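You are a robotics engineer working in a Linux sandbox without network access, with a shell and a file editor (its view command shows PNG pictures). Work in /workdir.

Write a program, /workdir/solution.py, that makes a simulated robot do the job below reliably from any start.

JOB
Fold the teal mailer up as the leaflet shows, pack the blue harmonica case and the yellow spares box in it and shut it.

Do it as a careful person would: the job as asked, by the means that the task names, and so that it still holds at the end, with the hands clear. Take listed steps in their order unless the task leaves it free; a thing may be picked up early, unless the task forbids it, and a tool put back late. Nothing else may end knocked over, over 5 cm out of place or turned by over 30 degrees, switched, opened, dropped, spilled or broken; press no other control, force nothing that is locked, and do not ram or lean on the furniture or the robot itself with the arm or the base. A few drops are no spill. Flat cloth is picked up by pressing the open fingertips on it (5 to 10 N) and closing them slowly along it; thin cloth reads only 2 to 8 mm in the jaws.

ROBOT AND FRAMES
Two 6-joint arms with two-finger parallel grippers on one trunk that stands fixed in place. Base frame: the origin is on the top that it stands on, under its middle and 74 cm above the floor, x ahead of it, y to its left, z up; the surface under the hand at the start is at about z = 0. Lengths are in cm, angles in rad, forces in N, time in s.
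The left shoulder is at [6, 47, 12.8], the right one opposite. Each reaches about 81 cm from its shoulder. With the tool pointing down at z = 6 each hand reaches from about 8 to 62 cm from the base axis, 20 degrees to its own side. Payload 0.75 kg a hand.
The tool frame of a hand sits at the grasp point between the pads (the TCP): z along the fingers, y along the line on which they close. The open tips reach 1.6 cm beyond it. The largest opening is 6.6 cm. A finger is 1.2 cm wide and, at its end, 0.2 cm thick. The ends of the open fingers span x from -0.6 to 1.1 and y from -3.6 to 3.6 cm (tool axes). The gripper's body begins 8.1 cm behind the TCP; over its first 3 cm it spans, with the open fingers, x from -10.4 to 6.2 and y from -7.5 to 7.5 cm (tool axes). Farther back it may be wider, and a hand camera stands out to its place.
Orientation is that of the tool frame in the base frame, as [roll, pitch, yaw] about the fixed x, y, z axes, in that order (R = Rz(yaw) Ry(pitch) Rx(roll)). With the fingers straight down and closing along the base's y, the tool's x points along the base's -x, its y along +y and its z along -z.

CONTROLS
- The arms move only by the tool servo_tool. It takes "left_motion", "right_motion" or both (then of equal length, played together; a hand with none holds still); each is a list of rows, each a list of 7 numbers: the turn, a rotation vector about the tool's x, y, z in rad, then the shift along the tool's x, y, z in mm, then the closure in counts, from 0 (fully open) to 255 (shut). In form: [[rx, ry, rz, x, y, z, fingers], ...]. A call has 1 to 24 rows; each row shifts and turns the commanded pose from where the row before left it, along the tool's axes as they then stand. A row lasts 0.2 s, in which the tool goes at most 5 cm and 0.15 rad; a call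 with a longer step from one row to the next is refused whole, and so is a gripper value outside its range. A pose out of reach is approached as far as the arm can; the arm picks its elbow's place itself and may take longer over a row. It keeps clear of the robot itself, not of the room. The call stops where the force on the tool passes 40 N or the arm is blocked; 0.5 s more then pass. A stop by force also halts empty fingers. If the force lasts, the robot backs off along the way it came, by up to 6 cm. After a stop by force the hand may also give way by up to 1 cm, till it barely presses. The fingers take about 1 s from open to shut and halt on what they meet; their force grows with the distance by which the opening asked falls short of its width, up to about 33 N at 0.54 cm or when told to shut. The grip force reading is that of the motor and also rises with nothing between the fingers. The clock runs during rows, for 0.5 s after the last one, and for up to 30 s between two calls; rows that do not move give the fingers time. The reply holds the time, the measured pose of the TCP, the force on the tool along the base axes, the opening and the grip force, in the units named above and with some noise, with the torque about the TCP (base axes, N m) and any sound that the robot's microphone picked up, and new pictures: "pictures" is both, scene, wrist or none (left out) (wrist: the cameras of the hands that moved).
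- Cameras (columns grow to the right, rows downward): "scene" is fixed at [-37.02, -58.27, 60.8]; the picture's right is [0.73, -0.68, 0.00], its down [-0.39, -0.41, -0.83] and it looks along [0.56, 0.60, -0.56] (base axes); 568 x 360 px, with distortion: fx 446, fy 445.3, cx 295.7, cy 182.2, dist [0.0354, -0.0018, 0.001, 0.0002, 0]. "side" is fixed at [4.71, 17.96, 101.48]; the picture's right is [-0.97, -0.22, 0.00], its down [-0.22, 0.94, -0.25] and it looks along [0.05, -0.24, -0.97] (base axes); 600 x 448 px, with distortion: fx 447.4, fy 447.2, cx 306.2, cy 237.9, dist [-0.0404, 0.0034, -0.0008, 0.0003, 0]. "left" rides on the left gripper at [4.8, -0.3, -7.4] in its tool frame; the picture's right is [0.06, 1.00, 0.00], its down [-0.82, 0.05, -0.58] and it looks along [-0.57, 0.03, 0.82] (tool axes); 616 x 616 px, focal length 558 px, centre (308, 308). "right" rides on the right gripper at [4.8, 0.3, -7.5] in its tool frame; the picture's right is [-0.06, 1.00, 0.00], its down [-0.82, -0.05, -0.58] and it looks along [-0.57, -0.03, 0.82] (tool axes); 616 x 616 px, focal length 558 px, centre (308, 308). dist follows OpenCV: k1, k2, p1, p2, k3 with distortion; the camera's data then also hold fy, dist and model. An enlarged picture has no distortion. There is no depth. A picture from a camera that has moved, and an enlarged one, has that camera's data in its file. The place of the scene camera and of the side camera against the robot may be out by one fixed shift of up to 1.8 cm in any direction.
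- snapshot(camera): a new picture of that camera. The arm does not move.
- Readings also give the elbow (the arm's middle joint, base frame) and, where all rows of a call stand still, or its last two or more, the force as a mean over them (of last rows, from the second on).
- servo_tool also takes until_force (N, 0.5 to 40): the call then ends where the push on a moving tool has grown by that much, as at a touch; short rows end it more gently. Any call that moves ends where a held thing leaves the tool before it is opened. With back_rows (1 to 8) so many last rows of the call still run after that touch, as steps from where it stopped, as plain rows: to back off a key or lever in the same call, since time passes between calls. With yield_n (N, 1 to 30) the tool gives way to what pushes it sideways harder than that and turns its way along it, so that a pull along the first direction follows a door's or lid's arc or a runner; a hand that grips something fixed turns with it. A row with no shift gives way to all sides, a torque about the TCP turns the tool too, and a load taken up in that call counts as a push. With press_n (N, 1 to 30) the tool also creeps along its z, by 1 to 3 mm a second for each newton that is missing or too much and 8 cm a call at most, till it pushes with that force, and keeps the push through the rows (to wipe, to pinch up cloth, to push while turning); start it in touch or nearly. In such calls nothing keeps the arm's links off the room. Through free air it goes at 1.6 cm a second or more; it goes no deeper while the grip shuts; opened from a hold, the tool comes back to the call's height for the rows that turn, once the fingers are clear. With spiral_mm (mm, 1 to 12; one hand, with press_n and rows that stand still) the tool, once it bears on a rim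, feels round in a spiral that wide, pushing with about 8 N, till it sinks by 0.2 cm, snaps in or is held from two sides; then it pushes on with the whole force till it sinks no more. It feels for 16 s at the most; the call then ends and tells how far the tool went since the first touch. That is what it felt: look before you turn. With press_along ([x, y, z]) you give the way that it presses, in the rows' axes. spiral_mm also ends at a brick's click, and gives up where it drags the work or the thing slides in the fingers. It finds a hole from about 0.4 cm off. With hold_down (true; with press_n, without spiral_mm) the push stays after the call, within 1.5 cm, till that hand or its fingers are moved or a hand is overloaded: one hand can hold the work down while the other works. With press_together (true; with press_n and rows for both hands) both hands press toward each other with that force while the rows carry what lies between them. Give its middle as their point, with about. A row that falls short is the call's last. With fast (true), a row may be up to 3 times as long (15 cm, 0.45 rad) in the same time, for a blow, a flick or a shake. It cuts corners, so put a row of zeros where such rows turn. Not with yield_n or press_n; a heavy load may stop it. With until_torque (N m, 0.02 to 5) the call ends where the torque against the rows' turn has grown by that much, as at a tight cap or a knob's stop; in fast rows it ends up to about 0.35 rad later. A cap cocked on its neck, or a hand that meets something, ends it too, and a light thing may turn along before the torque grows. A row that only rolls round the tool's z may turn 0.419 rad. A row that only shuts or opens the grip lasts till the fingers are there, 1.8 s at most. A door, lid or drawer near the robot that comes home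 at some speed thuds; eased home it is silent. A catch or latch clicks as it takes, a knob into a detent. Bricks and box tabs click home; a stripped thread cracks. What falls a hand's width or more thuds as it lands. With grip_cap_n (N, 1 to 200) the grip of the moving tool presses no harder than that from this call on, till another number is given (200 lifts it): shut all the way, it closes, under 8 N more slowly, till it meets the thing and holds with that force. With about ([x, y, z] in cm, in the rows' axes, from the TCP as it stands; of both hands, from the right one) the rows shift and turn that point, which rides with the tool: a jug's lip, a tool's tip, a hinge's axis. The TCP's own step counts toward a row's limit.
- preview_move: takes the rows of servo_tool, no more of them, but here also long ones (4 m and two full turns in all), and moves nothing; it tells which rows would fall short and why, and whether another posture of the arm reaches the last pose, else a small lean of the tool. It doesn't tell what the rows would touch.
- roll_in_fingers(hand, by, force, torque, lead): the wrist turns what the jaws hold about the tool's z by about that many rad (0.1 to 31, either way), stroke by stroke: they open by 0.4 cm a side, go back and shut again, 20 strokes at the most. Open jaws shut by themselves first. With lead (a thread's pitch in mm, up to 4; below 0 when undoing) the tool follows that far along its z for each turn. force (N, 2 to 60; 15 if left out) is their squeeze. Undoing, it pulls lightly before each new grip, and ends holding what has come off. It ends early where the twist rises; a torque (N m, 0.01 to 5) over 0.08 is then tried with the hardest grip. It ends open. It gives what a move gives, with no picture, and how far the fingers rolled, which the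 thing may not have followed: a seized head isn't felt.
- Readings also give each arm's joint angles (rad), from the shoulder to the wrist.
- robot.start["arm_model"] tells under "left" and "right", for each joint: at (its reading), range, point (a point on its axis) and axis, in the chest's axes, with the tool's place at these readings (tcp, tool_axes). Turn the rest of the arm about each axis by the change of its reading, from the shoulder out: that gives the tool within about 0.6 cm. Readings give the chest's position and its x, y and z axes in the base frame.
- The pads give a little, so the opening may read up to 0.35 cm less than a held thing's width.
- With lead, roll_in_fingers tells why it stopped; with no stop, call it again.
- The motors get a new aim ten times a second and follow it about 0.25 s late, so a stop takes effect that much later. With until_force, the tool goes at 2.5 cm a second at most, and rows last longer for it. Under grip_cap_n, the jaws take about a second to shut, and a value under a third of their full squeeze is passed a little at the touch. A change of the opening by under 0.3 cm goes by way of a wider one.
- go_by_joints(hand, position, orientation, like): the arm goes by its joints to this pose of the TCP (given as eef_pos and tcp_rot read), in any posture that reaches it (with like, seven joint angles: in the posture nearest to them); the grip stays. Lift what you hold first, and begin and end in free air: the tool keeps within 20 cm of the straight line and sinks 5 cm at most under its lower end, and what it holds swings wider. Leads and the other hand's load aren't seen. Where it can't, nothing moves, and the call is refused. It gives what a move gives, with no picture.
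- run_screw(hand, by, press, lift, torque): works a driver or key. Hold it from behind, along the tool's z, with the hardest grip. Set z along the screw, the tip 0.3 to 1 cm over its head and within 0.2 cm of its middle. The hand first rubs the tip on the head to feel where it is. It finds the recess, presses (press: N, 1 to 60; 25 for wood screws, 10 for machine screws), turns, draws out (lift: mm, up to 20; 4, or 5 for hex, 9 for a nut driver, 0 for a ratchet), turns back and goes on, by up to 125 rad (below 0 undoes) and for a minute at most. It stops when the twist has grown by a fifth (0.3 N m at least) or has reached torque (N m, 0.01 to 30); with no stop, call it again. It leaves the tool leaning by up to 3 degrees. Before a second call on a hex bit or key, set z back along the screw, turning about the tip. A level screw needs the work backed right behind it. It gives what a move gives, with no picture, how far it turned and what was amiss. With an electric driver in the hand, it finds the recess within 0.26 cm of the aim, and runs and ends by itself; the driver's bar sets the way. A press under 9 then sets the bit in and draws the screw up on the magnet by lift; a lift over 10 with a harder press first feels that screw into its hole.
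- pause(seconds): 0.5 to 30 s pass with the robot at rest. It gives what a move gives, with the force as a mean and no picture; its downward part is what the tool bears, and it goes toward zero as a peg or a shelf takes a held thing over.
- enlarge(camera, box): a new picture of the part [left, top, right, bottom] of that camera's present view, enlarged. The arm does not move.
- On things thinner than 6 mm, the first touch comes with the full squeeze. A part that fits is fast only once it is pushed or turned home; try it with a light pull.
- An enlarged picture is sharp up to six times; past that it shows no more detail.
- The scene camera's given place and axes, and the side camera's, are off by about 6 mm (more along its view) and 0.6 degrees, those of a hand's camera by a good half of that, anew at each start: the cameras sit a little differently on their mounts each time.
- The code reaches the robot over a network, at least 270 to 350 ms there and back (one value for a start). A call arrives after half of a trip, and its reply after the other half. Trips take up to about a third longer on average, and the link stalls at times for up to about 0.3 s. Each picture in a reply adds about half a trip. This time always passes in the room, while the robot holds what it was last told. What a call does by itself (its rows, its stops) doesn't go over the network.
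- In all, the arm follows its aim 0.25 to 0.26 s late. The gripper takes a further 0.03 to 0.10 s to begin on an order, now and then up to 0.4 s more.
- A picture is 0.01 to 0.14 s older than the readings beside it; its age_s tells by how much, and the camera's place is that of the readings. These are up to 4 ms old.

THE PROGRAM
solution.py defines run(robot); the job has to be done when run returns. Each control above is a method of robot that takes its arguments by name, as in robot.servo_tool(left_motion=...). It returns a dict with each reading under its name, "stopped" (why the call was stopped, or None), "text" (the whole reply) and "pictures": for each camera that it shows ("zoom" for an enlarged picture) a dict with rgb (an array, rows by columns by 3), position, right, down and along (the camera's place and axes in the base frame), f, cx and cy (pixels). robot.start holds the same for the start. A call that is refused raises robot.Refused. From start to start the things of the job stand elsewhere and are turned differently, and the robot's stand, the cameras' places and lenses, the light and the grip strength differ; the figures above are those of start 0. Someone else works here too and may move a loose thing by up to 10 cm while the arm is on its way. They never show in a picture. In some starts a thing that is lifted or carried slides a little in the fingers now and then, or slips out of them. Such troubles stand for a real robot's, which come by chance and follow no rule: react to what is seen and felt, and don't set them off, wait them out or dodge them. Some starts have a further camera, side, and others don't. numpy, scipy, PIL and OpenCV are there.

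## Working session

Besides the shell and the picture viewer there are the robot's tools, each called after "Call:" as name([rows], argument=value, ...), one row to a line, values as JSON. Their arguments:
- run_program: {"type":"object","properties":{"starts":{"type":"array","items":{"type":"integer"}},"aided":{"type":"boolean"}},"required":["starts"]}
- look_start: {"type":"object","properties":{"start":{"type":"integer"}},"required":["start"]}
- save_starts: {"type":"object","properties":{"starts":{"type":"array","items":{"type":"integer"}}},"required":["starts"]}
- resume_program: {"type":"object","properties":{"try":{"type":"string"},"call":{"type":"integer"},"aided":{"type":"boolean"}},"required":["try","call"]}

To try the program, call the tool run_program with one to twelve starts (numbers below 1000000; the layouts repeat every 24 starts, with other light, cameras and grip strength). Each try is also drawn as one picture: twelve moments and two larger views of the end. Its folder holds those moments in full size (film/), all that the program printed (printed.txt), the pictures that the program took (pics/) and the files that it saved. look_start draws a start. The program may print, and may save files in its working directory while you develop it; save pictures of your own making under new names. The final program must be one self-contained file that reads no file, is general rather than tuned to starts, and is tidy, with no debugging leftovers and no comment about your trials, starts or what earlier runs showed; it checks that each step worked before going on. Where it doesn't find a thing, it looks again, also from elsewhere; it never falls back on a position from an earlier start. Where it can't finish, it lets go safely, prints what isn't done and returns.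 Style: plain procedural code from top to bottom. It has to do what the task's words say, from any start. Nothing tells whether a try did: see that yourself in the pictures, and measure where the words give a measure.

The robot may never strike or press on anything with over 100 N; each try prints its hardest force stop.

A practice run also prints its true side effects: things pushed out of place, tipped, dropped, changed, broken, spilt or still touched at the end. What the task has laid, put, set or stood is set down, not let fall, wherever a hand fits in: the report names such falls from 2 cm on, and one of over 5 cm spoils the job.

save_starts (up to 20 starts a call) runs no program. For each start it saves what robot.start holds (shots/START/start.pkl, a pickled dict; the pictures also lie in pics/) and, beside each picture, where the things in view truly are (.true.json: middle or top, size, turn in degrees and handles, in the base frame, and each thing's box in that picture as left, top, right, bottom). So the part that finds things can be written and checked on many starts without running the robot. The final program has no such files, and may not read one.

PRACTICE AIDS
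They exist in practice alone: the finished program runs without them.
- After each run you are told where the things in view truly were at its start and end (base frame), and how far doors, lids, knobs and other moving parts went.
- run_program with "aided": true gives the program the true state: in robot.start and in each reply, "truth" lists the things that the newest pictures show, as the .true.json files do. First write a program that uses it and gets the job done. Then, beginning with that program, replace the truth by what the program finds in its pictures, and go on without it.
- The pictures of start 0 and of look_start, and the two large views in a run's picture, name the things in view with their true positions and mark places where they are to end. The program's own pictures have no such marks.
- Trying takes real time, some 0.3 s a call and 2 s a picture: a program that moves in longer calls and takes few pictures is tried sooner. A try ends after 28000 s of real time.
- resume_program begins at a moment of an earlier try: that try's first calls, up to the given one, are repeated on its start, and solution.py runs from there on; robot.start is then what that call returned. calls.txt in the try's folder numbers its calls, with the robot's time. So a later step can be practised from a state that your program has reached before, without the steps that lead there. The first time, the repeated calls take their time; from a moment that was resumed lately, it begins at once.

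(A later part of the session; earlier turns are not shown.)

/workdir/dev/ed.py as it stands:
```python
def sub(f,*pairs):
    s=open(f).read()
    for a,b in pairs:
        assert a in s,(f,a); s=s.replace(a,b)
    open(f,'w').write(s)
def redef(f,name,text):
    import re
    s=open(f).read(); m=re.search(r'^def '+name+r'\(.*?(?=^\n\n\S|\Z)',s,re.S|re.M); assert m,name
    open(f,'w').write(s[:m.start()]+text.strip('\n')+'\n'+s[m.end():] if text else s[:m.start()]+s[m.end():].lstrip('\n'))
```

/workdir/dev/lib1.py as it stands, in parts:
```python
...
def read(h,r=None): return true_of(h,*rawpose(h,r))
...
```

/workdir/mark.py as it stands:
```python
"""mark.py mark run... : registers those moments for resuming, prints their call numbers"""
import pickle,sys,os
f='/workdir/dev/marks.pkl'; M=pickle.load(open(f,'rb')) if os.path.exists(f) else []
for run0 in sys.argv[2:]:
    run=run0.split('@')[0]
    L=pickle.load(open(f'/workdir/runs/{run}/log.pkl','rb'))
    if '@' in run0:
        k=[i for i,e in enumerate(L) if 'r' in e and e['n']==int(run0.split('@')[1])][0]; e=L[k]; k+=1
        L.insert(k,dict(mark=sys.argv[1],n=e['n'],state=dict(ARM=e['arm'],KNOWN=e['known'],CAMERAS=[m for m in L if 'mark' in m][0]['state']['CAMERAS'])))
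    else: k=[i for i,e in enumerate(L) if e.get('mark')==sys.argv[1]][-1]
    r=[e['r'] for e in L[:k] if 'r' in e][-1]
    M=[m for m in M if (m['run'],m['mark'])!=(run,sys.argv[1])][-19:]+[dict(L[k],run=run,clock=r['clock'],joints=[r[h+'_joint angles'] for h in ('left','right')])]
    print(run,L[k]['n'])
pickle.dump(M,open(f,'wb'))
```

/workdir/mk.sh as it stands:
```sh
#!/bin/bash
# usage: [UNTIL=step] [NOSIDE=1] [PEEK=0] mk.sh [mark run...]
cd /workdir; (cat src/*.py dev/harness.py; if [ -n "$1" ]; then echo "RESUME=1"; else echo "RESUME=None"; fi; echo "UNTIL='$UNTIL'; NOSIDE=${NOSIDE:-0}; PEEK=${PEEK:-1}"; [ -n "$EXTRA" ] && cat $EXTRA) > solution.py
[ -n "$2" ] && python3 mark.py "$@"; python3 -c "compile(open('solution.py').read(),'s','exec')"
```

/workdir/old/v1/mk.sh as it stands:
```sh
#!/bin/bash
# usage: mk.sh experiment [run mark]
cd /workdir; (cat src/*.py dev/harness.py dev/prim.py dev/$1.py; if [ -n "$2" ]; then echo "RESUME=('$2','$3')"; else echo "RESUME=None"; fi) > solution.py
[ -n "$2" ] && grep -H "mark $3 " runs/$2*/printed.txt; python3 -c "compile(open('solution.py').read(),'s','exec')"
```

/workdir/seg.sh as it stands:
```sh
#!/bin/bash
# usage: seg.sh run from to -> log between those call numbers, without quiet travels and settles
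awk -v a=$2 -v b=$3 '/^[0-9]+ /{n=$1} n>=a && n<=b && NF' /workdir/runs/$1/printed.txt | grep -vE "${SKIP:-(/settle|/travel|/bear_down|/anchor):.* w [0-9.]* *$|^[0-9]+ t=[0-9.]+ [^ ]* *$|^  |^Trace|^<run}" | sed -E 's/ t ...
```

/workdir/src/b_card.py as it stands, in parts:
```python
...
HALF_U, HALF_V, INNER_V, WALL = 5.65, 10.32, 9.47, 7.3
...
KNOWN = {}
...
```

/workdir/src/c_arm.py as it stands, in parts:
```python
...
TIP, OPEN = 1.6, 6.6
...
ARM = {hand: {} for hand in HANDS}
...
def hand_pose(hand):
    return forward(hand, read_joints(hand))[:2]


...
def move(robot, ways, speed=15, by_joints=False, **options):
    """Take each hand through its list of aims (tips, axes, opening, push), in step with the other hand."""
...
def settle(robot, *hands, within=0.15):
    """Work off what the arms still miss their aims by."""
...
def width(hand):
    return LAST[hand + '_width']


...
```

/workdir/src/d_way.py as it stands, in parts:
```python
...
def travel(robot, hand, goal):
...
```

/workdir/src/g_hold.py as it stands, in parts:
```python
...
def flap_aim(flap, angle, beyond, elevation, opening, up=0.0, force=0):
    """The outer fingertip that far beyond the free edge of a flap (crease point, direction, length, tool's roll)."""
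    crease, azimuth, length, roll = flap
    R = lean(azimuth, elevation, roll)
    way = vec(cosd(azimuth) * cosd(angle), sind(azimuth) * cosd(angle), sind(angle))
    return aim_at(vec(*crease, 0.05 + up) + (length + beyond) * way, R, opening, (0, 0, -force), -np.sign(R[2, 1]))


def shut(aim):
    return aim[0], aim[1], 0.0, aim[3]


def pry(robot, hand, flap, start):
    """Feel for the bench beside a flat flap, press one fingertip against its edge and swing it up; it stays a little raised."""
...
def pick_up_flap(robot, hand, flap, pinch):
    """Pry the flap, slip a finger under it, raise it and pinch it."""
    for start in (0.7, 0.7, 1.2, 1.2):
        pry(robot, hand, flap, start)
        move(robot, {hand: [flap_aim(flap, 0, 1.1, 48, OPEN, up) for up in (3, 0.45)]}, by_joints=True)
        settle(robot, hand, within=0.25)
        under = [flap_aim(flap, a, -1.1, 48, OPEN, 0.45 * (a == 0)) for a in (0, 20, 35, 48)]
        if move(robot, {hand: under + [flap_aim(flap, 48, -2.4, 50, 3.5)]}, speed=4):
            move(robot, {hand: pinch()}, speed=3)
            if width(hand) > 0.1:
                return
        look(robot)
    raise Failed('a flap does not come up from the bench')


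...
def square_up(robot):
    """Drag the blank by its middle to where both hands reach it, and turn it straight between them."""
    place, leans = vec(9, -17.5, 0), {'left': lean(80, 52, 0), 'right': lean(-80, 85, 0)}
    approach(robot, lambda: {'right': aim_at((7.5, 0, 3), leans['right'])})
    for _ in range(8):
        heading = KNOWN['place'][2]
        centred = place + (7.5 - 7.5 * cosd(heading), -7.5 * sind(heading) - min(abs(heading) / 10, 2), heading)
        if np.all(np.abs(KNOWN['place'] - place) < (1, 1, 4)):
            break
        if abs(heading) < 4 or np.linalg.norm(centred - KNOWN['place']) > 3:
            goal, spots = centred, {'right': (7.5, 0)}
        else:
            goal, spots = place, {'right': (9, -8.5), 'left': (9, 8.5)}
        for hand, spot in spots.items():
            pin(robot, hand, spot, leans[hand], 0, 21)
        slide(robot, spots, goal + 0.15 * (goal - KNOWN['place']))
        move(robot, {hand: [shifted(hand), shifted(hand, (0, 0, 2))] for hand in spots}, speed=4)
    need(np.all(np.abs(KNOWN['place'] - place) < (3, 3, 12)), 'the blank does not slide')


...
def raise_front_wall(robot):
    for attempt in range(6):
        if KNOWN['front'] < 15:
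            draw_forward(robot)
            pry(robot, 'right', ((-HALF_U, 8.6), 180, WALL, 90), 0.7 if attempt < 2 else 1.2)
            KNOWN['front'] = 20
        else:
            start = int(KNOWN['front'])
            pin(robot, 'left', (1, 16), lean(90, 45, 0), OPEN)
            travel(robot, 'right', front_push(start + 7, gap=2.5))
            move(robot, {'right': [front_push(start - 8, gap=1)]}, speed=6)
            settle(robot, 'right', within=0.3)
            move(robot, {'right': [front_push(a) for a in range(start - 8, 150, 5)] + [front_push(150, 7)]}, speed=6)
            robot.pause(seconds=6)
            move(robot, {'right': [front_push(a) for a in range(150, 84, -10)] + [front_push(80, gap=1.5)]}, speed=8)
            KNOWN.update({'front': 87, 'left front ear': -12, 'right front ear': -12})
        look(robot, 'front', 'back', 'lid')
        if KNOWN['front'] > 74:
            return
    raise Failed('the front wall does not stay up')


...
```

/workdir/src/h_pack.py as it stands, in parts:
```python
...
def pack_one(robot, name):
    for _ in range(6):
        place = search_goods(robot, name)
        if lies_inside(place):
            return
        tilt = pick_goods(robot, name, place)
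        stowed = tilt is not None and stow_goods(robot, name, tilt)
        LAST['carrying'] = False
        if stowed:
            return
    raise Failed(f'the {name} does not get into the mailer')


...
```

```bash
cd /workdir; grep -A2 "find_mailer.*fit" runs/066_start140/printed.txt | cut -c1-200; ./seg.sh 066_start140 85 240 | grep -E "pry|SEE|pin:" | cut -c1-150 | head -60
```

```text
SEE21 find_mailer:813 [5.4 -20.1 13.4] d -0.4 0.9 -1.6 err -0.1 -0.2 -0.6 fit 1204 1267
  CAL left [-0.46 -0.21 -0.57  3.23 -0.49  1.9  -0.09  0.09 -0.08] [-0.11  0.06  0.28  0.07  0.09 -0.07]
  CAL right [-0.51 -0.42  0.89  0.25  0.21  0.78  0.09 -0.11  0.08] [-0.01  0.3   0.55  0.05  0.11  0.13]
89 pin:828 | r 9.5 -5.0 0.6 e 0 -0 0 F -4 -7 22 w 6.59 
SEE59 raise_back_wall:919 [9.7 -17.9 3.1] d 0.2 0.2 -0.5 err -0.1 -0.2 0.1 fit 296 334
95 pry:854 | l 9.0 12.5 1.6 e 0 -1 -0 F 2 -5 6 w 6.59 
96 pry:856 | l 9.0 12.4 0.6 e 0 -1 -0 F 1 -4 20 w 6.58 
97 pry:859 | l 9.0 12.0 0.6 e 0 3 -0 F -6 26 8 w 6.59 
98 pry:860 | l 9.0 12.5 0.5 e -0 1 0 F 2 -9 4 w 5.54 
99 pry:864 | l 9.0 10.8 4.8 e 0 1 4 F -4 22 6 w 4.16 
100 pry:865 | l 9.0 10.4 5.0 e 0 -0 -2 F -4 23 -2 w 6.58 
SEE76 raise_back_wall:931 [24.2 -18.1 -5.7] d -0.8 -0.7 -2.7 err -0.1 -0.4 -0.7 fit 212 268 B=141/142 LBE=-39/-41 RBE=0/-12
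119 pin:828 | r 1.0 -17.3 0.7 e -0 0 -0 F -0 -3 11 w 0.00 
SEE87 raise_back_wall:948 [24.0 -17.9 -6.5] d -0.1 0.1 -0.8 err -0.2 -0.3 -0.5 fit 268 308 B=87/87 L=-2/nan LBE=-9/-10 RBE=-13/-13
129 pin:828 | l 0.2 13.2 0.8 e 2 -3 1 F -3 2 12 w 6.59 
133 pin:828 | r 0.9 -17.2 0.7 e -1 1 -1 F 2 0 9 w 0.00 
SEE97 slide:836 [26.3 -19.5 4.1] d -1.7 1.0 0.1 err -0.2 -0.3 -0.9 fit 242 270
142 pin:828 | l -0.0 13.2 0.8 e -0 -3 1 F 1 -2 10 w 6.59 
146 pry:854 | r -10.3 8.6 1.5 e -0 0 -1 F 1 1 6 w 6.59 
147 pry:856 | r -10.4 8.7 0.9 e -0 1 2 F -0 2 30 w 6.52 
148 pry:859 | r -10.3 8.7 0.8 e -8 1 2 F -12 -20 16 w 6.59 
149 pry:860 | r -10.8 8.7 0.8 e -7 1 3 F -5 -1 12 w 5.52 
150 pry:864 | r -7.8 8.7 6.1 e -1 1 -0 F 1 5 -6 w 2.56 
151 pry:865 | r -7.5 8.7 6.7 e -0 1 -1 F 0 0 -8 w 6.57 
SEE110 raise_front_wall:987 [26.5 -19.7 4.3] d 0.1 -0.2 0.2 err -0.1 -0.4 -0.7 fit 234 276 F=1/1 B=81/81 L=-2/-0
158 pin:828 | l -0.1 13.2 0.8 e -1 -3 1 F -1 4 12 w 6.59 
161 pry:854 | r -10.4 8.7 1.6 e -1 1 -0 F -0 2 6 w 6.57 
162 pry:856 | r -10.4 8.7 0.9 e -1 1 2 F -1 4 30 w 6.50 
163 pry:859 | r -10.2 8.8 0.9 e -7 2 2 F -9 -15 12 w 6.59 
164 pry:860 | r -10.7 8.8 0.7 e -6 2 2 F -6 -2 17 w 5.19 
165 pry:864 | r -7.5 8.8 6.2 e 3 2 1 F 2 6 -5 w 2.18 
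166 pry:865 | r -7.3 8.8 6.8 e 1 2 1 F 0 4 -7 w 6.55 
SEE122 raise_front_wall:987 [26.5 -19.7 4.4] d 0.0 -0.0 0.1 err -0.2 -0.4 -0.6 fit 243 280 F=1/0 B=81/81 L=-1/-0
173 pin:828 | l 0.2 13.4 0.8 e 2 -1 0 F -1 6 13 w 6.59 
176 pry:854 | r -10.9 8.8 1.7 e -1 2 1 F 0 2 6 w 6.55 
177 pry:856 | r -10.9 8.8 0.9 e -1 2 2 F -1 4 28 w 6.47 
178 pry:859 | r -10.5 8.9 0.9 e -10 3 2 F -12 -18 13 w 6.59 
179 pry:860 | r -10.9 8.9 0.8 e -8 3 3 F -7 -0 16 w 5.54 
180 pry:864 | r -7.7 8.8 6.1 e 1 2 0 F 0 4 -5 w 2.76 
181 pry:865 | r -7.4 8.7 6.7 e 0 1 -1 F -0 1 -9 w 6.59 
SEE134 raise_front_wall:987 [26.5 -19.7 4.4] d 0.0 -0.0 -0.0 err -0.2 -0.4 -0.6 fit 233 280 F=1/0 B=81/81 L=-2/-0
188 pin:828 | l 0.1 13.4 0.8 e 1 -1 1 F -3 7 12 w 6.59 
191 pry:854 | r -10.9 8.6 1.7 e -1 0 1 F -0 2 6 w 6.59 
192 pry:856 | r -11.0 8.6 0.9 e -2 0 2 F -2 -0 27 w 6.54 
193 pry:859 | r -10.7 8.8 0.8 e -12 2 2 F -16 -20 19 w 6.59 
194 pry:860 | r -10.8 8.9 0.8 e -7 3 3 F -8 -5 16 w 5.82 
195 pry:864 | r -7.7 8.7 6.0 e 0 1 -1 F -1 -1 -8 w 2.93 
196 pry:865 | r -7.5 8.7 6.7 e -0 1 -1 F -1 1 -8 w 6.58 
SEE146 raise_front_wall:987 [26.5 -19.7 4.4] d -0.0 0.0 0.0 err -0.2 -0.4 -0.6 fit 236 279 F=2/1 B=81/81 L=-2/-0
203 pin:828 | l 0.0 13.3 0.8 e 0 -2 1 F -3 9 15 w 6.59 
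206 pry:854 | r -10.9 8.7 1.6 e -1 1 -0 F 1 3 6 w 6.58 
207 pry:856 | r -11.0 8.7 0.9 e -2 1 2 F -3 0 28 w 6.52 
208 pry:859 | r -10.5 8.8 0.8 e -10 2 2 F -10 -12 3 w 6.59 
209 pry:860 | r -10.8 8.9 0.8 e -7 3 3 F -6 7 16 w 5.31 
210 pry:864 | r -8.6 8.7 6.0 e -8 1 -1 F -5 -2 -8 w 3.37 
211 pry:865 | r -7.5 8.6 6.6 e -1 0 -1 F -0 2 -8 w 6.58 
SEE158 raise_front_wall:987 [26.6 -19.7 4.7] d 0.1 -0.0 0.4 err -0.2 -0.4 -0.3 fit 228 274 F=22/22 B=80/81 L=-1/-0
218 pin:828 | l 1.0 15.7 0.8 e 0 -3 1 F 2 -0 12 w 6.59 
SEE169 raise_front_wall:987 [26.9 -19.6 5.3] d 0.3 0.1 0.5 err -0.2 -0.4 -0.7 fit 261 310 F=89/87 B=80/81 L=-1/-0
```

```bash
cd /workdir; cat > /tmp/s.py <<'E'
exec(open('dev/ed.py').read())
redef('src/g_hold.py','pry','''def pry(robot, hand, flap):
    """Feel for the bench beside a flat flap, press one fingertip against its edge and swing it up; it stays a little raised."""
    travel(robot, hand, flap_aim(flap, 0, 1.2, 80, OPEN, 3))
    move(robot, {hand: [flap_aim(flap, 0, 1.2, 80, OPEN, 1)]})
    settle(robot, hand, within=0.25)
    move(robot, {hand: [flap_aim(flap, 0, 1.2, 80, OPEN, 0, force) for force in (0, 9)]}, speed=3)
    bench = np.clip(hand_pose(hand)[0][2] - ARM[hand]['aim'][0][2] + 0.1, -0.8, 0.5)
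    at = lambda angle, beyond, opening, up=0.0, force=0: flap_aim(flap, angle, beyond, 80, opening, bench + up, force)
    move(robot, {hand: [at(0, 1.1, OPEN, 0.4), at(0, 0.8, OPEN, 0, 3), at(0, -0.1, OPEN, 0, 2)]}, speed=3)
    move(robot, {hand: [shut(at(0, -0.3, 5, 0, force)) for force in (2, 2, 0)]}, speed=1, grip_cap_n=6)
    if width(hand) < 3.6:
        move(robot, {hand: [at(0, 1, OPEN, 0.5)] * 3}, speed=3, grip_cap_n=200)
        return
    move(robot, {hand: [shut(at(a, a / 150 - 0.35, 5)) for a in (3, 12, 24, 36, 48, 50, 50, 50)]})
    move(robot, {hand: [at(50, 0.7, OPEN)] * 2}, speed=5, grip_cap_n=200)
''')
sub('src/g_hold.py',("""    for start in (0.7, 0.7, 1.2, 1.2):
        pry(robot, hand, flap, start)
""","""    for _ in range(6):
        pry(robot, hand, flap)
"""),("""    for attempt in range(6):
        if KNOWN['front'] < 15:""","""    for _ in range(8):
        if KNOWN['front'] < 15:"""),("180, WALL, 90), 0.7 if attempt < 2 else 1.2)","180, WALL, 90))"))
E
python3 - < /tmp/s.py; UNTIL=raise_front_wall ./mk.sh raise_back_wall 066_start140 061_start123
```

```text
066_start140 127
061_start123 81
```

```bash
cd /workdir; cat > /tmp/s.py <<'E'
exec(open('dev/ed.py').read())
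sub('src/g_hold.py',("""for force in (2, 2, 0)]}, speed=1, grip_cap_n=6)
    if width(hand) < 3.6:
        move(robot, {hand: [at(0, 1, OPEN, 0.5)] * 3}, speed=3, grip_cap_n=200)
        return
""","""for force in (2, 2, 2, 1, 1, 0)]}, speed=1, grip_cap_n=6)
"""))
E
python3 - < /tmp/s.py; UNTIL=raise_front_wall ./mk.sh x; python3 dry.py 20 raise_front_wall 2>&1 | tail -12 | cut -c1-160; UNTIL=raise_front_wall ./mk.sh x
```

```text
t=120 raise_back_wall/pin:828  r -elbow -2.63 @2/3
t=144 raise_back_wall/travel:476  r -elbow -2.63 @1/3
t=146 raise_back_wall/travel:478  r -elbow -2.56 @6/7; r base 2.98 rail@7/7
t=150 raise_back_wall:921  l mast 2.89 cam@13/13
t=154 raise_back_wall:924  r base 2.15 rail@11/20
=== mark raise_back_wall at call 75
t=204 raise_front_wall/pry:859  arms 2.59 rail@4/4
t=207 raise_front_wall/pry:860  arms 2.67 rail@1/9
t=209 raise_front_wall/pry:861  arms 2.40 block@6/8
t=210 raise_front_wall/pry:862  arms 2.37 block@1/2
t=212 pin/travel:476  arms 2.37 block@1/3
=== mark raise_front_wall at call 101
```

Call:
resume_program(try="066_start140", call=127, aided=true)

```text
start 140: the program ran to its end; ended at 335 s after 59 calls; force stops 0; side effects: harp mailer left side is still touched; picture: runs/067_start140/film.png
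truly, at the start (base frame, cm): teal mailer middle [5.5, -19.9, 0.2], turned -76.0 degrees; blue harmonica case middle [4.7, 17.6, 1.8], turned -180.0 degrees; teal mailer inside top [5.9, -19.8, 0.3], turned -76.0 degrees; yellow spares box middle [4.6, 24.8, 1.3], turned -180.0 degrees; red t-shirt middle [34.7, 43.3, 4.8], its own corners (two of the hem, then the upper outer ends) [[33.9, 52.7, 0.7], [36.7, 42.3, 0.6], [21.8, 51.3, 1.6], [40.7, 50.3, 0.5]], the middle of its top edge [31.5, 32.2, 0.8], 12% lying open; white tub middle [32.5, 42.5, 4.3], turned -90.0 degrees; red plug middle [45.9, 26.4, 0.6], turned -90.0 degrees; red patch lead middle [36.2, 24.2, 0.3]; trackball ball middle [22.6, -56.3, 3.1], turned 62.0 degrees; blue patch lead middle [36.2, -55.1, 0.3]; red plug middle [45.9, 21.9, 0.6], turned -90.0 degrees; blue plug middle [45.9, -52.8, 0.6], turned -90.0 degrees; small white dish middle [22.6, -56.3, 1.0], turned -118.0 degrees; blue plug middle [45.9, -57.3, 0.6], turned -90.0 degrees; green t-shirt middle [31.9, -73.9, 5.0], its own corners (two of the hem, then the upper outer ends) [[27.6, -83.7, 0.6], [29.5, -80.5, 0.5], [35.9, -83.5, 3.4], [34.5, -83.5, 0.8]], the middle of its top edge [34.1, -68.0, 8.3], 13% lying open; white tub middle [32.5, -73.5, 4.3], turned -90.0 degrees
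truly, at the end (base frame, cm): teal mailer middle [27.0, -19.3, 0.2], turned -85.0 degrees; blue harmonica case middle [4.7, 17.6, 1.8], turned -180.0 degrees; teal mailer inside top [27.4, -19.2, 0.3], turned -85.0 degrees; yellow spares box middle [4.6, 24.8, 1.3], turned -180.0 degrees; teal mailer left wall top middle [25.4, -1.3, 0.1], turned to 1.1 degrees (shut 90.0, open 0.0); teal mailer left outer wall middle [25.7, -5.3, 0.1], turned to -0.1 degrees (shut 90.0, open 0.0); teal mailer left inner wall middle [25.0, 2.6, 0.2], turned to -0.0 degrees (shut 90.0, open 0.0); teal mailer left front ear middle [19.6, -7.4, 3.6], turned to -12.0 degrees (shut 90.0, open 0.0); teal mailer left back ear middle [32.5, -6.2, 3.6], turned to -9.5 degrees (shut 90.0, open 0.0); teal mailer front wall middle [21.2, -19.8, 3.8], turned to 87.3 degrees (shut 90.0, open 0.0); teal mailer left lid wing middle [33.6, -6.7, 12.7], turned to 0.2 degrees (shut 90.0, open 0.0); teal mailer back wall middle [33.2, -18.7, 3.8], turned to 80.9 degrees (shut 90.0, open 0.0); teal mailer lid middle [34.7, -18.5, 12.8], turned to -0.4 degrees (shut 90.0, open 0.0); teal mailer right front ear middle [21.9, -32.3, 3.6], turned to -12.0 degrees (shut 90.0, open 0.0); teal mailer right outer wall middle [28.4, -33.2, 0.2], turned to -0.0 degrees (shut 90.0, open 0.0); teal mailer tuck flap middle [36.2, -18.4, 21.4], turned to -1.1 degrees (shut 90.0, open 0.0)
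truly, parts that move: teal mailer left lid wing turns from 90 (shut) to 0 (open) degrees: 0 at the start, 0 to 0.2 on the way, 0.2 at the end; teal mailer right lid wing turns from 90 (shut) to 0 (open) degrees: 0 at the start, 0 to 0.2 on the way, 0.1 at the end; teal mailer right back ear turns from 90 (shut) to 0 (open) degrees: 0 at the start, -29.2 to 0.1 on the way, -12.6 at the end; teal mailer right inner wall turns from 90 (shut) to 0 (open) degrees: 0 at the start, 0 to 0.2 on the way, 0.2 at the end; teal mailer right wall top turns from 90 (shut) to 0 (open) degrees: 0 at the start, 0 to 1.8 on the way, 0 at the end; teal mailer right outer wall turns from 90 (shut) to 0 (open) degrees: -0 at the start, -2 to -0 on the way, -0 at the end; teal mailer lid turns from 90 (shut) to 0 (open) degrees: -0 at the start, -0.7 to 0.1 on the way, -0.4 at the end; teal mailer back wall turns from 90 (shut) to 0 (open) degrees: -0 at the start, -0 to 148.8 on the way, 80.9 at the end
```

```bash
cd /workdir; ./seg.sh 067_start140 85 240 | grep -E "pry|SEE" | cut -c1-150 | head -60
```

```text
SEE9 slide:836 [26.3 -19.5 4.1] d -1.7 1.0 0.1 err -0.2 -0.3 -0.9 fit 246 274
148 pry:854 | r -10.9 8.6 1.5 e -1 -0 -1 F 1 2 5 w 6.59 
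149 pry:856 | r -11.0 8.6 0.9 e -2 0 2 F -2 -1 26 w 6.55 
150 pry:859 | r -10.2 8.8 0.8 e -7 2 -1 F -7 -14 8 w 6.59 
151 pry:860 | r -10.9 8.8 0.6 e -8 2 -2 F -7 0 8 w 3.79 
152 pry:861 | r -7.8 8.9 6.4 e -0 3 -1 F 2 9 -3 w 1.86 >> F:6 
153 pry:862 | r -7.4 8.8 6.9 e 0 2 -2 F 0 0 -8 w 6.59 
SEE24 raise_front_wall:984 [26.5 -19.7 4.3] d 0.2 -0.2 0.2 err -0.2 -0.3 -0.7 fit 234 274 F=6/6 B=81/81 L=-1/-0
163 pry:854 | r -10.8 8.8 1.6 e -0 2 -1 F 1 1 5 w 6.59 
164 pry:856 | r -10.9 8.8 0.9 e -1 2 2 F 1 5 30 w 6.52 
165 pry:859 | r -10.1 8.8 0.9 e -6 2 -1 F -7 -10 2 w 6.59 
166 pry:860 | r -10.8 8.8 0.7 e -7 2 -2 F -5 -1 5 w 4.05 
167 pry:861 | r -8.2 8.7 6.2 e -4 1 -2 F -3 -1 -10 w 1.89 >> F:61 
168 pry:862 | r -7.5 8.7 7.0 e -0 1 -1 F 0 4 -7 w 6.57 >> F:28 
SEE36 raise_front_wall:984 [26.5 -19.7 4.4] d 0.0 -0.0 0.1 err -0.2 -0.3 -0.6 fit 229 270 F=29/28 B=81/81 L=-1/-0
SEE47 raise_front_wall:984 [26.9 -19.6 5.0] d 0.4 0.1 0.6 err -0.1 -0.3 -0.0 fit 256 310 F=89/87 B=81/81 L=-2/-0
```

```bash
cd /workdir; sed -n '/^def pry/,/^# ---/p' src/g_hold.py; PEEK=0 ./mk.sh; tail -2 solution.py
```

```text
def pry(robot, hand, flap):
    """Feel for the bench beside a flat flap, press one fingertip against its edge and swing it up; it stays a little raised."""
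    travel(robot, hand, flap_aim(flap, 0, 1.2, 80, OPEN, 3))
    move(robot, {hand: [flap_aim(flap, 0, 1.2, 80, OPEN, 1)]})
    settle(robot, hand, within=0.25)
    move(robot, {hand: [flap_aim(flap, 0, 1.2, 80, OPEN, 0, force) for force in (0, 9)]}, speed=3)
    bench = np.clip(hand_pose(hand)[0][2] - ARM[hand]['aim'][0][2] + 0.1, -0.8, 0.5)
    at = lambda angle, beyond, opening, up=0.0, force=0: flap_aim(flap, angle, beyond, 80, opening, bench + up, force)
    move(robot, {hand: [at(0, 1.1, OPEN, 0.4), at(0, 0.8, OPEN, 0, 3), at(0, -0.1, OPEN, 0, 2)]}, speed=3)
    move(robot, {hand: [shut(at(0, -0.3, 5, 0, force)) for force in (2, 2, 2, 1, 1, 0)]}, speed=1, grip_cap_n=6)
    move(robot, {hand: [shut(at(a, a / 150 - 0.35, 5)) for a in (3, 12, 24, 36, 48, 50, 50, 50)]})
    move(robot, {hand: [at(50, 0.7, OPEN)] * 2}, speed=5, grip_cap_n=200)


def pick_up_flap(robot, hand, flap, pinch):
    """Pry the flap, slip a finger under it, raise it and pinch it."""
    for _ in range(6):
        pry(robot, hand, flap)
        move(robot, {hand: [flap_aim(flap, 0, 1.1, 48, OPEN, up) for up in (3, 0.45)]}, by_joints=True)
        settle(robot, hand, within=0.25)
        under = [flap_aim(flap, a, -1.1, 48, OPEN, 0.45 * (a == 0)) for a in (0, 20, 35, 48)]
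        if move(robot, {hand: under + [flap_aim(flap, 48, -2.4, 50, 3.5)]}, speed=4):
            move(robot, {hand: pinch()}, speed=3)
            if width(hand) > 0.1:
                return
        look(robot)
    raise Failed('a flap does not come up from the bench')


# ---------------------------------------------------------------- front and back walls
RESUME=None
UNTIL=''; NOSIDE=0; PEEK=0
```

Call:
run_program(starts=[145,146,147,148,149,150,151,152,153,154,155,156], aided=true)

```text
start 145: the program ran to its end; ended at 992 s after 530 calls; force stops 0; side effects: none; picture: runs/068_start145/film.png
truly, at the start (base frame, cm): teal mailer middle [5.3, -17.5, 0.2], turned -75.0 degrees; blue harmonica case middle [7.8, 24.4, 1.8], turned 1.0 degrees; teal mailer inside top [5.7, -17.4, 0.3], turned -75.0 degrees; yellow spares box middle [7.9, 17.2, 1.3], turned 1.0 degrees; mailer leaflet middle [50.9, -14.8, 13.3], turned -98.0 degrees; teal mailer right lid wing middle [26.2, -24.3, 0.2], turned to 0.0 degrees (shut 90.0, open 0.0); teal mailer left lid wing middle [20.1, -1.3, 0.2], turned to 0.0 degrees (shut 90.0, open 0.0); teal mailer tuck flap middle [31.7, -10.6, 0.2], turned to -0.0 degrees (shut 90.0, open 0.0); red patch lead middle [36.2, 24.2, 0.3]; red plug middle [45.9, 21.8, 0.6], turned -90.0 degrees; teal mailer lid middle [23.2, -12.8, 0.2], turned to -0.0 degrees (shut 90.0, open 0.0); teal mailer right back ear middle [17.4, -27.3, 0.2], turned to 0.0 degrees (shut 90.0, open 0.0); red plug middle [45.9, 26.4, 0.6], turned -90.0 degrees; teal mailer left back ear middle [11.0, -3.0, 0.2], turned to 0.0 degrees (shut 90.0, open 0.0); blue plug middle [45.9, -52.8, 0.6], turned -90.0 degrees; trackball ball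 middle [23.1, -52.9, 3.1], turned 84.0 degrees
truly, at the end (base frame, cm): teal mailer middle [24.5, -2.5, 0.2], turned -89.0 degrees; blue harmonica case middle [23.5, -2.6, 1.7], turned 90.0 degrees; teal mailer inside top [24.9, -2.5, 0.3], turned -89.0 degrees; yellow spares box middle [28.1, -2.4, 1.2], turned 91.0 degrees; teal mailer left wall top middle [24.4, 7.6, 7.5], turned to 84.1 degrees (shut 90.0, open 0.0); teal mailer left outer wall middle [24.4, 7.9, 3.8], turned to 89.7 degrees (shut 90.0, open 0.0); teal mailer left back ear middle [27.4, 7.6, 3.6], turned to 89.5 degrees (shut 90.0, open 0.0); teal mailer left lid wing middle [24.6, 6.8, 4.5], turned to 89.2 degrees (shut 90.0, open 0.0); teal mailer left inner wall middle [24.4, 7.2, 3.9], turned to 95.3 degrees (shut 90.0, open 0.0); teal mailer left front ear middle [20.8, 7.5, 3.9], turned to 89.5 degrees (shut 90.0, open 0.0); red patch lead middle [36.2, 24.2, 0.3]; trackball ball middle [23.1, -52.9, 3.1], turned 84.0 degrees; small white dish middle [23.1, -52.9, 1.0], turned -96.0 degrees; teal mailer lid middle [24.6, -2.5, 7.2], turned to 91.3 degrees (shut 90.0, open 0.0); red plug middle [45.9, 21.8, 0.6], turned -90.0 degrees; red plug middle [45.9, 26.4, 0.6], turned -90.0 degrees
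truly, parts that move: teal mailer right lid wing turns from 90 (shut) to 0 (open) degrees: 0 at the start, -0.4 to 105.5 on the way, 89.2 at the end; teal mailer left lid wing turns from 90 (shut) to 0 (open) degrees: 0 at the start, -11.2 to 105.7 on the way, 89.2 at the end; teal mailer tuck flap turns from 90 (shut) to 0 (open) degrees: -0 at the start, -1.1 to 109.1 on the way, 88.2 at the end; teal mailer lid turns from 90 (shut) to 0 (open) degrees: -0 at the start, -1.3 to 91.5 on the way, 91.3 at the end; teal mailer right back ear turns from 90 (shut) to 0 (open) degrees: 0 at the start, -30.5 to 145 on the way, 89.5 at the end; teal mailer left back ear turns from 90 (shut) to 0 (open) degrees: 0 at the start, -42.2 to 142.3 on the way, 89.5 at the end; teal mailer right inner wall turns from 90 (shut) to 0 (open) degrees: 0 at the start, 0 to 110 on the way, 94.7 at the end; teal mailer right wall top turns from 90 (shut) to 0 (open) degrees: 0 at the start, -0.8 to 92.5 on the way, 84.7 at the end

start 146: the program ran to its end; ended at 932 s after 488 calls; force stops 0; side effects: none; picture: runs/068_start146/film.png
truly, at the start (base frame, cm): teal mailer middle [5.2, -18.7, 0.2], turned -89.0 degrees; blue harmonica case middle [18.2, 23.7, 1.8], turned -1.0 degrees; teal mailer inside top [5.6, -18.7, 0.3], turned -89.0 degrees; yellow spares box middle [18.0, 16.5, 1.3], turned -1.0 degrees; teal mailer left lid wing middle [23.5, -6.7, 0.2], turned to 0.0 degrees (shut 90.0, open 0.0); teal mailer tuck flap middle [32.4, -18.5, 0.2], turned to -0.0 degrees (shut 90.0, open 0.0); teal mailer right lid wing middle [23.7, -30.5, 0.2], turned to 0.0 degrees (shut 90.0, open 0.0); teal mailer lid middle [23.7, -18.6, 0.2], turned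 to -0.0 degrees (shut 90.0, open 0.0); mailer leaflet middle [55.6, -17.2, 13.3], turned -79.0 degrees; red patch lead middle [41.2, 24.2, 0.3]; teal mailer left back ear middle [14.3, -6.1, 0.2], turned to 0.0 degrees (shut 90.0, open 0.0); red plug middle [50.9, 21.8, 0.6], turned -90.0 degrees; goods tray middle [18.1, 20.1, 0.6], turned -91.0 degrees; trackball ball middle [43.5, -45.7, 3.1], turned 86.0 degrees; teal mailer right back ear middle [14.5, -31.2, 0.2], turned to 0.0 degrees (shut 90.0, open 0.0); teal mailer back wall middle [14.5, -18.6, 0.2], turned to -0.0 degrees (shut 90.0, open 0.0)
truly, at the end (base frame, cm): teal mailer middle [25.2, -2.5, 0.2], turned -91.0 degrees; blue harmonica case middle [24.1, -2.1, 1.7], turned 87.0 degrees; teal mailer inside top [25.6, -2.5, 0.3], turned -91.0 degrees; yellow spares box middle [28.6, -2.7, 1.2], turned 89.0 degrees; teal mailer left wall top middle [25.4, 7.5, 7.5], turned to 83.8 degrees (shut 90.0, open 0.0); teal mailer left outer wall middle [25.4, 7.8, 3.8], turned to 89.6 degrees (shut 90.0, open 0.0); teal mailer left lid wing middle [25.8, 6.7, 4.5], turned to 89.2 degrees (shut 90.0, open 0.0); teal mailer left back ear middle [28.5, 7.4, 3.7], turned to 89.5 degrees (shut 90.0, open 0.0); teal mailer left inner wall middle [25.4, 7.1, 3.9], turned to 95.6 degrees (shut 90.0, open 0.0); teal mailer left front ear middle [22.2, 7.5, 3.7], turned to 89.5 degrees (shut 90.0, open 0.0); goods tray middle [18.1, 20.1, 0.6], turned -91.0 degrees; red patch lead middle [41.2, 24.2, 0.3]; trackball ball middle [43.5, -45.7, 3.1], turned 86.0 degrees; teal mailer lid middle [25.5, -2.5, 7.2], turned to 93.2 degrees (shut 90.0, open 0.0); small white dish middle [43.5, -45.7, 1.0], turned -94.0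 degrees; teal mailer back wall middle [30.9, -2.6, 3.8], turned to 89.2 degrees (shut 90.0, open 0.0)
truly, parts that move: teal mailer left lid wing turns from 90 (shut) to 0 (open) degrees: 0 at the start, -11.1 to 110.1 on the way, 89.2 at the end; teal mailer tuck flap turns from 90 (shut) to 0 (open) degrees: -0 at the start, -0 to 107.2 on the way, 86.3 at the end; teal mailer right lid wing turns from 90 (shut) to 0 (open) degrees: 0 at the start, -0.5 to 106.8 on the way, 89.2 at the end; teal mailer lid turns from 90 (shut) to 0 (open) degrees: -0 at the start, -1 to 95.5 on the way, 93.2 at the end; teal mailer left back ear turns from 90 (shut) to 0 (open) degrees: 0 at the start, -41.7 to 142.4 on the way, 89.5 at the end; teal mailer right back ear turns from 90 (shut) to 0 (open) degrees: 0 at the start, -30.6 to 145.7 on the way, 89.5 at the end; teal mailer back wall turns from 90 (shut) to 0 (open) degrees: -0 at the start, -0 to 149.1 on the way, 89.2 at the end; teal mailer right wall top turns from 90 (shut) to 0 (open) degrees: 0 at the start, -0.7 to 92.9 on the way, 86.3 at the end

start 147: the program ran to its end; ended at 920 s after 483 calls; force stops 0; side effects: none; picture: runs/068_start147/film.png
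truly, at the start (base frame, cm): teal mailer middle [8.8, -18.4, 0.2], turned -90.0 degrees; blue harmonica case middle [6.7, 24.2, 1.8], turned 3.0 degrees; teal mailer inside top [9.2, -18.4, 0.3], turned -90.0 degrees; yellow spares box middle [7.0, 17.0, 1.3], turned 3.0 degrees; teal mailer left lid wing middle [27.1, -6.4, 0.2], turned to 0.0 degrees (shut 90.0, open 0.0); teal mailer left back ear middle [17.9, -5.9, 0.2], turned to 0.0 degrees (shut 90.0, open 0.0); teal mailer lid middle [27.2, -18.4, 0.2], turned to -0.0 degrees (shut 90.0, open 0.0); teal mailer tuck flap middle [36.0, -18.3, 0.2], turned to -0.0 degrees (shut 90.0, open 0.0); teal mailer left wall top middle [8.7, -0.4, 0.2], turned to 0.0 degrees (shut 90.0, open 0.0); teal mailer left outer wall middle [8.7, -4.4, 0.2], turned to -0.0 degrees (shut 90.0, open 0.0); teal mailer left inner wall middle [8.7, 3.5, 0.2], turned to 0.0 degrees (shut 90.0, open 0.0); teal mailer back wall middle [18.1, -18.4, 0.2], turned to -0.0 degrees (shut 90.0, open 0.0); mailer leaflet middle [49.3, -20.3, 13.3], turned -96.0 degrees; teal mailer right lid wing middle [27.2, -30.3, 0.2], turned to 0.0 degrees (shut 90.0, open 0.0); red patch lead middle [36.2, 24.2, 0.3]; red plug middle [45.9, 21.9, 0.6], turned -90.0 degrees
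truly, at the end (base frame, cm): teal mailer middle [23.4, -2.4, 0.2], turned -91.0 degrees; blue harmonica case middle [22.3, -2.2, 1.7], turned 88.0 degrees; teal mailer inside top [23.8, -2.4, 0.3], turned -91.0 degrees; yellow spares box middle [26.9, -2.3, 1.2], turned 89.0 degrees; teal mailer left wall top middle [23.6, 7.6, 7.5], turned to 86.0 degrees (shut 90.0, open 0.0); teal mailer left outer wall middle [23.6, 7.9, 3.8], turned to 89.6 degrees (shut 90.0, open 0.0); teal mailer left lid wing middle [23.8, 6.8, 4.5], turned to 89.2 degrees (shut 90.0, open 0.0); teal mailer left back ear middle [26.7, 7.5, 3.7], turned to 89.5 degrees (shut 90.0, open 0.0); teal mailer left inner wall middle [23.5, 7.2, 3.9], turned to 93.4 degrees (shut 90.0, open 0.0); teal mailer left front ear middle [20.0, 7.7, 3.9], turned to 89.5 degrees (shut 90.0, open 0.0); red patch lead middle [36.2, 24.2, 0.3]; trackball ball middle [20.3, -53.5, 3.1], turned 77.0 degrees; teal mailer lid middle [23.5, -2.4, 7.2], turned to 92.0 degrees (shut 90.0, open 0.0); small white dish middle [20.3, -53.5, 1.0], turned -103.0 degrees; teal mailer back wall middle [29.0, -2.5, 3.8], turned to 90.3 degrees (shut 90.0, open 0.0); red plug middle [45.9, 21.9, 0.6], turned -90.0 degrees
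truly, parts that move: teal mailer left lid wing turns from 90 (shut) to 0 (open) degrees: 0 at the start, -10.7 to 105.6 on the way, 89.2 at the end; teal mailer left back ear turns from 90 (shut) to 0 (open) degrees: 0 at the start, -44.4 to 144.1 on the way, 89.5 at the end; teal mailer lid turns from 90 (shut) to 0 (open) degrees: -0 at the start, -2.4 to 92.9 on the way, 92 at the end; teal mailer tuck flap turns from 90 (shut) to 0 (open) degrees: -0 at the start, -1.2 to 105.5 on the way, 87.4 at the end; teal mailer left wall top turns from 90 (shut) to 0 (open) degrees: 0 at the start, 0 to 98 on the way, 86 at the end; teal mailer left outer wall turns from 90 (shut) to 0 (open) degrees: -0 at the start, -0.1 to 90.3 on the way, 89.6 at the end; teal mailer left inner wall turns from 90 (shut) to 0 (open) degrees: 0 at the start, 0 to 109.5 on the way, 93.4 at the end; teal mailer back wall turns from 90 (shut) to 0 (open) degrees: -0 at the start, -0 to 151 on the way, 90.3 at the end

start 148: the program ran to its end; ended at 931 s after 487 calls; force stops 0; side effects: none; picture: runs/068_start148/film.png
truly, at the start (base frame, cm): teal mailer middle [11.0, -18.4, 0.2], turned -93.0 degrees; blue harmonica case middle [12.3, 27.1, 1.8], turned -75.0 degrees; teal mailer inside top [11.4, -18.4, 0.3], turned -93.0 degrees; yellow spares box middle [5.3, 25.2, 1.3], turned -75.0 degrees; teal mailer tuck flap middle [38.1, -19.9, 0.2], turned to -0.0 degrees (shut 90.0, open 0.0); red patch lead middle [41.2, 24.2, 0.3]; teal mailer lid middle [29.4, -19.4, 0.2], turned to -0.0 degrees (shut 90.0, open 0.0); teal mailer right lid wing middle [28.6, -31.3, 0.2], turned to 0.0 degrees (shut 90.0, open 0.0); red plug middle [50.9, 21.9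, 0.6], turned -90.0 degrees; teal mailer left lid wing middle [30.0, -7.5, 0.2], turned to 0.0 degrees (shut 90.0, open 0.0); mailer leaflet middle [56.5, -9.5, 13.3], turned -71.0 degrees; red plug middle [50.9, 26.4, 0.6], turned -90.0 degrees; teal mailer back wall middle [20.3, -18.9, 0.2], turned to -0.0 degrees (shut 90.0, open 0.0); teal mailer right back ear middle [19.4, -31.4, 0.2], turned to 0.0 degrees (shut 90.0, open 0.0); teal mailer left back ear middle [20.8, -6.4, 0.2], turned to 0.0 degrees (shut 90.0, open 0.0); red t-shirt middle [39.7, 43.3, 4.8], its own corners (two of the hem, then the upper outer ends) [[38.9, 52.7, 0.7], [41.7, 42.3, 0.6], [26.8, 51.3, 1.6], [45.7, 50.3, 0.5]], the middle of its top edge [36.5, 32.2, 0.8], 12% lying open
truly, at the end (base frame, cm): teal mailer middle [24.4, -2.6, 0.2], turned -90.0 degrees; blue harmonica case middle [23.3, -2.3, 1.7], turned -91.0 degrees; teal mailer inside top [24.8, -2.6, 0.3], turned -90.0 degrees; yellow spares box middle [27.9, -2.6, 1.2], turned -90.0 degrees; teal mailer left wall top middle [24.3, 7.5, 7.5], turned to 86.1 degrees (shut 90.0, open 0.0); teal mailer left outer wall middle [24.3, 7.8, 3.8], turned to 89.6 degrees (shut 90.0, open 0.0); teal mailer left lid wing middle [24.7, 6.7, 4.5], turned to 89.2 degrees (shut 90.0, open 0.0); teal mailer left back ear middle [27.5, 7.5, 3.7], turned to 89.5 degrees (shut 90.0, open 0.0); teal mailer left inner wall middle [24.3, 7.1, 3.9], turned to 93.4 degrees (shut 90.0, open 0.0); teal mailer left front ear middle [21.2, 7.4, 3.7], turned to 89.5 degrees (shut 90.0, open 0.0); red patch lead middle [41.2, 24.2, 0.3]; teal mailer lid middle [24.6, -2.6, 7.2], turned to 93.0 degrees (shut 90.0, open 0.0); trackball ball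 middle [26.0, -57.0, 3.1], turned 85.0 degrees; teal mailer back wall middle [30.1, -2.5, 3.8], turned to 89.4 degrees (shut 90.0, open 0.0); goods tray middle [8.8, 26.1, 0.6], turned -165.0 degrees; teal mailer right wall top middle [24.5, -12.6, 7.5], turned to 85.7 degrees (shut 90.0, open 0.0)
truly, parts that move: teal mailer tuck flap turns from 90 (shut) to 0 (open) degrees: -0 at the start, -0 to 108.1 on the way, 86.5 at the end; teal mailer lid turns from 90 (shut) to 0 (open) degrees: -0 at the start, -1.5 to 94.7 on the way, 93 at the end; teal mailer right lid wing turns from 90 (shut) to 0 (open) degrees: 0 at the start, -1 to 105.7 on the way, 89.2 at the end; teal mailer left lid wing turns from 90 (shut) to 0 (open) degrees: 0 at the start, -6.6 to 106 on the way, 89.2 at the end; teal mailer back wall turns from 90 (shut) to 0 (open) degrees: -0 at the start, -0 to 149.2 on the way, 89.4 at the end; teal mailer right back ear turns from 90 (shut) to 0 (open) degrees: 0 at the start, -31 to 144.6 on the way, 89.5 at the end; teal mailer left back ear turns from 90 (shut) to 0 (open) degrees: 0 at the start, -42.8 to 145.5 on the way, 89.5 at the end; teal mailer left inner wall turns from 90 (shut) to 0 (open) degrees: 0 at the start, -0.1 to 109.3 on the way, 93.4 at the end

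start 149: the program ran to its end; ended at 985 s after 507 calls; force stops 0; side effects: none; picture: runs/068_start149/film.png
truly, at the start (base frame, cm): teal mailer middle [13.2, -13.6, 0.2], turned -102.0 degrees; blue harmonica case middle [14.0, 24.6, 1.8], turned 0.0 degrees; teal mailer inside top [13.6, -13.7, 0.3], turned -102.0 degrees; yellow spares box middle [14.0, 17.4, 1.3], turned 0.0 degrees; red patch lead middle [41.2, 24.2, 0.3]; teal mailer left lid wing middle [33.6, -5.6, 0.2], turned to 0.0 degrees (shut 90.0, open 0.0); teal mailer lid middle [31.3, -17.3, 0.2], turned to -0.0 degrees (shut 90.0, open 0.0); teal mailer left inner wall middle [17.6, 7.9, 0.2], turned to 0.0 degrees (shut 90.0, open 0.0); teal mailer left back ear middle [24.7, -3.2, 0.2], turned to 0.0 degrees (shut 90.0, open 0.0); teal mailer tuck flap middle [39.9, -19.0, 0.2], turned to -0.0 degrees (shut 90.0, open 0.0); teal mailer back wall middle [22.4, -15.5, 0.2], turned to -0.0 degrees (shut 90.0, open 0.0); teal mailer left wall top middle [16.8, 4.0, 0.2], turned to 0.0 degrees (shut 90.0, open 0.0); red plug middle [50.9, 21.8, 0.6], turned -90.0 degrees; mailer leaflet middle [54.9, -21.2, 13.3], turned -87.0 degrees; teal mailer left outer wall middle [16.0, 0.1, 0.2], turned to -0.0 degrees (shut 90.0, open 0.0); goods tray middle [14.0, 21.0, 0.6], turned -90.0 degrees
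truly, at the end (base frame, cm): teal mailer middle [24.6, -3.1, 0.2], turned -90.0 degrees; blue harmonica case middle [23.2, -3.2, 1.7], turned 90.0 degrees; teal mailer inside top [25.0, -3.1, 0.3], turned -90.0 degrees; yellow spares box middle [28.2, -3.0, 1.2], turned 90.0 degrees; teal mailer left wall top middle [24.6, 6.9, 7.5], turned to 86.2 degrees (shut 90.0, open 0.0); teal mailer left outer wall middle [24.6, 7.2, 3.8], turned to 89.6 degrees (shut 90.0, open 0.0); teal mailer left lid wing middle [24.9, 6.1, 4.5], turned to 89.2 degrees (shut 90.0, open 0.0); teal mailer left back ear middle [27.7, 6.9, 3.6], turned to 89.5 degrees (shut 90.0, open 0.0); teal mailer left inner wall middle [24.6, 6.5, 3.9], turned to 93.3 degrees (shut 90.0, open 0.0); teal mailer left front ear middle [21.1, 6.9, 3.9], turned to 89.5 degrees (shut 90.0, open 0.0); goods tray middle [14.0, 21.0, 0.6], turned -90.0 degrees; red patch lead middle [41.2, 24.2, 0.3]; trackball ball middle [25.4, -56.4, 3.1], turned 113.0 degrees; teal mailer lid middle [24.7, -3.1, 7.2], turned to 91.6 degrees (shut 90.0, open 0.0); small white dish middle [25.4, -56.4, 1.0], turned -67.0 degrees; teal mailer back wall middle [30.2, -3.1, 3.8], turned to 90.8 degrees (shut 90.0, open 0.0)
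truly, parts that move: teal mailer left lid wing turns from 90 (shut) to 0 (open) degrees: 0 at the start, -10.4 to 109.4 on the way, 89.2 at the end; teal mailer lid turns from 90 (shut) to 0 (open) degrees: -0 at the start, -1.5 to 94 on the way, 91.6 at the end; teal mailer left inner wall turns from 90 (shut) to 0 (open) degrees: 0 at the start, 0 to 107.9 on the way, 93.3 at the end; teal mailer left back ear turns from 90 (shut) to 0 (open) degrees: 0 at the start, -43.4 to 148.1 on the way, 89.5 at the end; teal mailer tuck flap turns from 90 (shut) to 0 (open) degrees: -0 at the start, -0 to 107.2 on the way, 87.9 at the end; teal mailer back wall turns from 90 (shut) to 0 (open) degrees: -0 at the start, -0 to 149.5 on the way, 90.8 at the end; teal mailer left wall top turns from 90 (shut) to 0 (open) degrees: 0 at the start, 0 to 99.3 on the way, 86.2 at the end; teal mailer left outer wall turns from 90 (shut) to 0 (open) degrees: -0 at the start, -0.1 to 90.3 on the way, 89.6 at the end

start 150: the program ran to its end; ended at 969 s after 510 calls; force stops 0; side effects: none; picture: runs/068_start150/film.png
truly, at the start (base frame, cm): teal mailer middle [12.5, -20.5, 0.2], turned -127.0 degrees; blue harmonica case middle [8.1, 26.2, 1.8], turned -1.0 degrees; teal mailer inside top [12.9, -20.8, 0.3], turned -127.0 degrees; yellow spares box middle [7.9, 19.0, 1.3], turned -1.0 degrees; teal mailer left inner wall middle [25.8, -3.1, 0.2], turned to 0.0 degrees (shut 90.0, open 0.0); teal mailer left wall top middle [23.4, -6.2, 0.2], turned to 0.0 degrees (shut 90.0, open 0.0); mailer leaflet middle [55.5, -11.4, 13.3], turned -94.0 degrees; teal mailer left outer wall middle [21.0, -9.4, 0.2], turned to -0.0 degrees (shut 90.0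, open 0.0); teal mailer left back ear middle [27.4, -16.1, 0.2], turned to 0.0 degrees (shut 90.0, open 0.0); red patch lead middle [41.2, 24.2, 0.3]; teal mailer left lid wing middle [34.4, -22.2, 0.2], turned to 0.0 degrees (shut 90.0, open 0.0); teal mailer back wall middle [20.0, -26.2, 0.2], turned to -0.0 degrees (shut 90.0, open 0.0); teal mailer lid middle [27.2, -31.7, 0.2], turned to -0.0 degrees (shut 90.0, open 0.0); teal mailer left front ear middle [12.8, -5.0, 0.2], turned to -0.0 degrees (shut 90.0, open 0.0); red plug middle [50.9, 21.8, 0.6], turned -90.0 degrees; teal mailer tuck flap middle [34.2, -37.0, 0.2], turned to -0.0 degrees (shut 90.0, open 0.0)
truly, at the end (base frame, cm): teal mailer middle [23.9, -3.0, 0.2], turned -90.0 degrees; blue harmonica case middle [22.7, -3.0, 1.7], turned 90.0 degrees; teal mailer inside top [24.3, -3.0, 0.3], turned -90.0 degrees; yellow spares box middle [27.5, -2.9, 1.2], turned 90.0 degrees; teal mailer left wall top middle [23.9, 7.1, 7.5], turned to 88.4 degrees (shut 90.0, open 0.0); teal mailer left outer wall middle [23.9, 7.4, 3.8], turned to 89.6 degrees (shut 90.0, open 0.0); teal mailer left lid wing middle [24.1, 6.3, 4.5], turned to 89.2 degrees (shut 90.0, open 0.0); teal mailer left back ear middle [27.0, 7.1, 3.6], turned to 89.5 degrees (shut 90.0, open 0.0); teal mailer left inner wall middle [23.9, 6.7, 3.9], turned to 91.1 degrees (shut 90.0, open 0.0); teal mailer left front ear middle [20.4, 7.1, 3.9], turned to 89.5 degrees (shut 90.0, open 0.0); red patch lead middle [41.2, 24.2, 0.3]; trackball ball middle [27.8, -56.3, 3.1], turned 64.0 degrees; teal mailer lid middle [24.0, -3.0, 7.2], turned to 91.7 degrees (shut 90.0, open 0.0); small white dish middle [27.8, -56.3, 1.0], turned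 -116.0 degrees; teal mailer right wall top middle [23.9, -13.0, 7.5], turned to 86.6 degrees (shut 90.0, open 0.0); goods tray middle [8.0, 22.6, 0.6], turned -91.0 degrees
truly, parts that move: teal mailer left inner wall turns from 90 (shut) to 0 (open) degrees: 0 at the start, 0 to 109.4 on the way, 91.1 at the end; teal mailer left wall top turns from 90 (shut) to 0 (open) degrees: 0 at the start, 0 to 97.8 on the way, 88.4 at the end; teal mailer left outer wall turns from 90 (shut) to 0 (open) degrees: -0 at the start, -0.1 to 90.3 on the way, 89.6 at the end; teal mailer left back ear turns from 90 (shut) to 0 (open) degrees: 0 at the start, -43.7 to 144.5 on the way, 89.5 at the end; teal mailer left lid wing turns from 90 (shut) to 0 (open) degrees: 0 at the start, -11.7 to 105.9 on the way, 89.2 at the end; teal mailer back wall turns from 90 (shut) to 0 (open) degrees: -0 at the start, -0 to 149.2 on the way, 90.7 at the end; teal mailer lid turns from 90 (shut) to 0 (open) degrees: -0 at the start, -0.9 to 93.1 on the way, 91.7 at the end; teal mailer left front ear turns from 90 (shut) to 0 (open) degrees: -0 at the start, -26.5 to 144.1 on the way, 89.5 at the end

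start 151: the program ran to its end; ended at 946 s after 517 calls; force stops 0; side effects: none; picture: runs/068_start151/film.png
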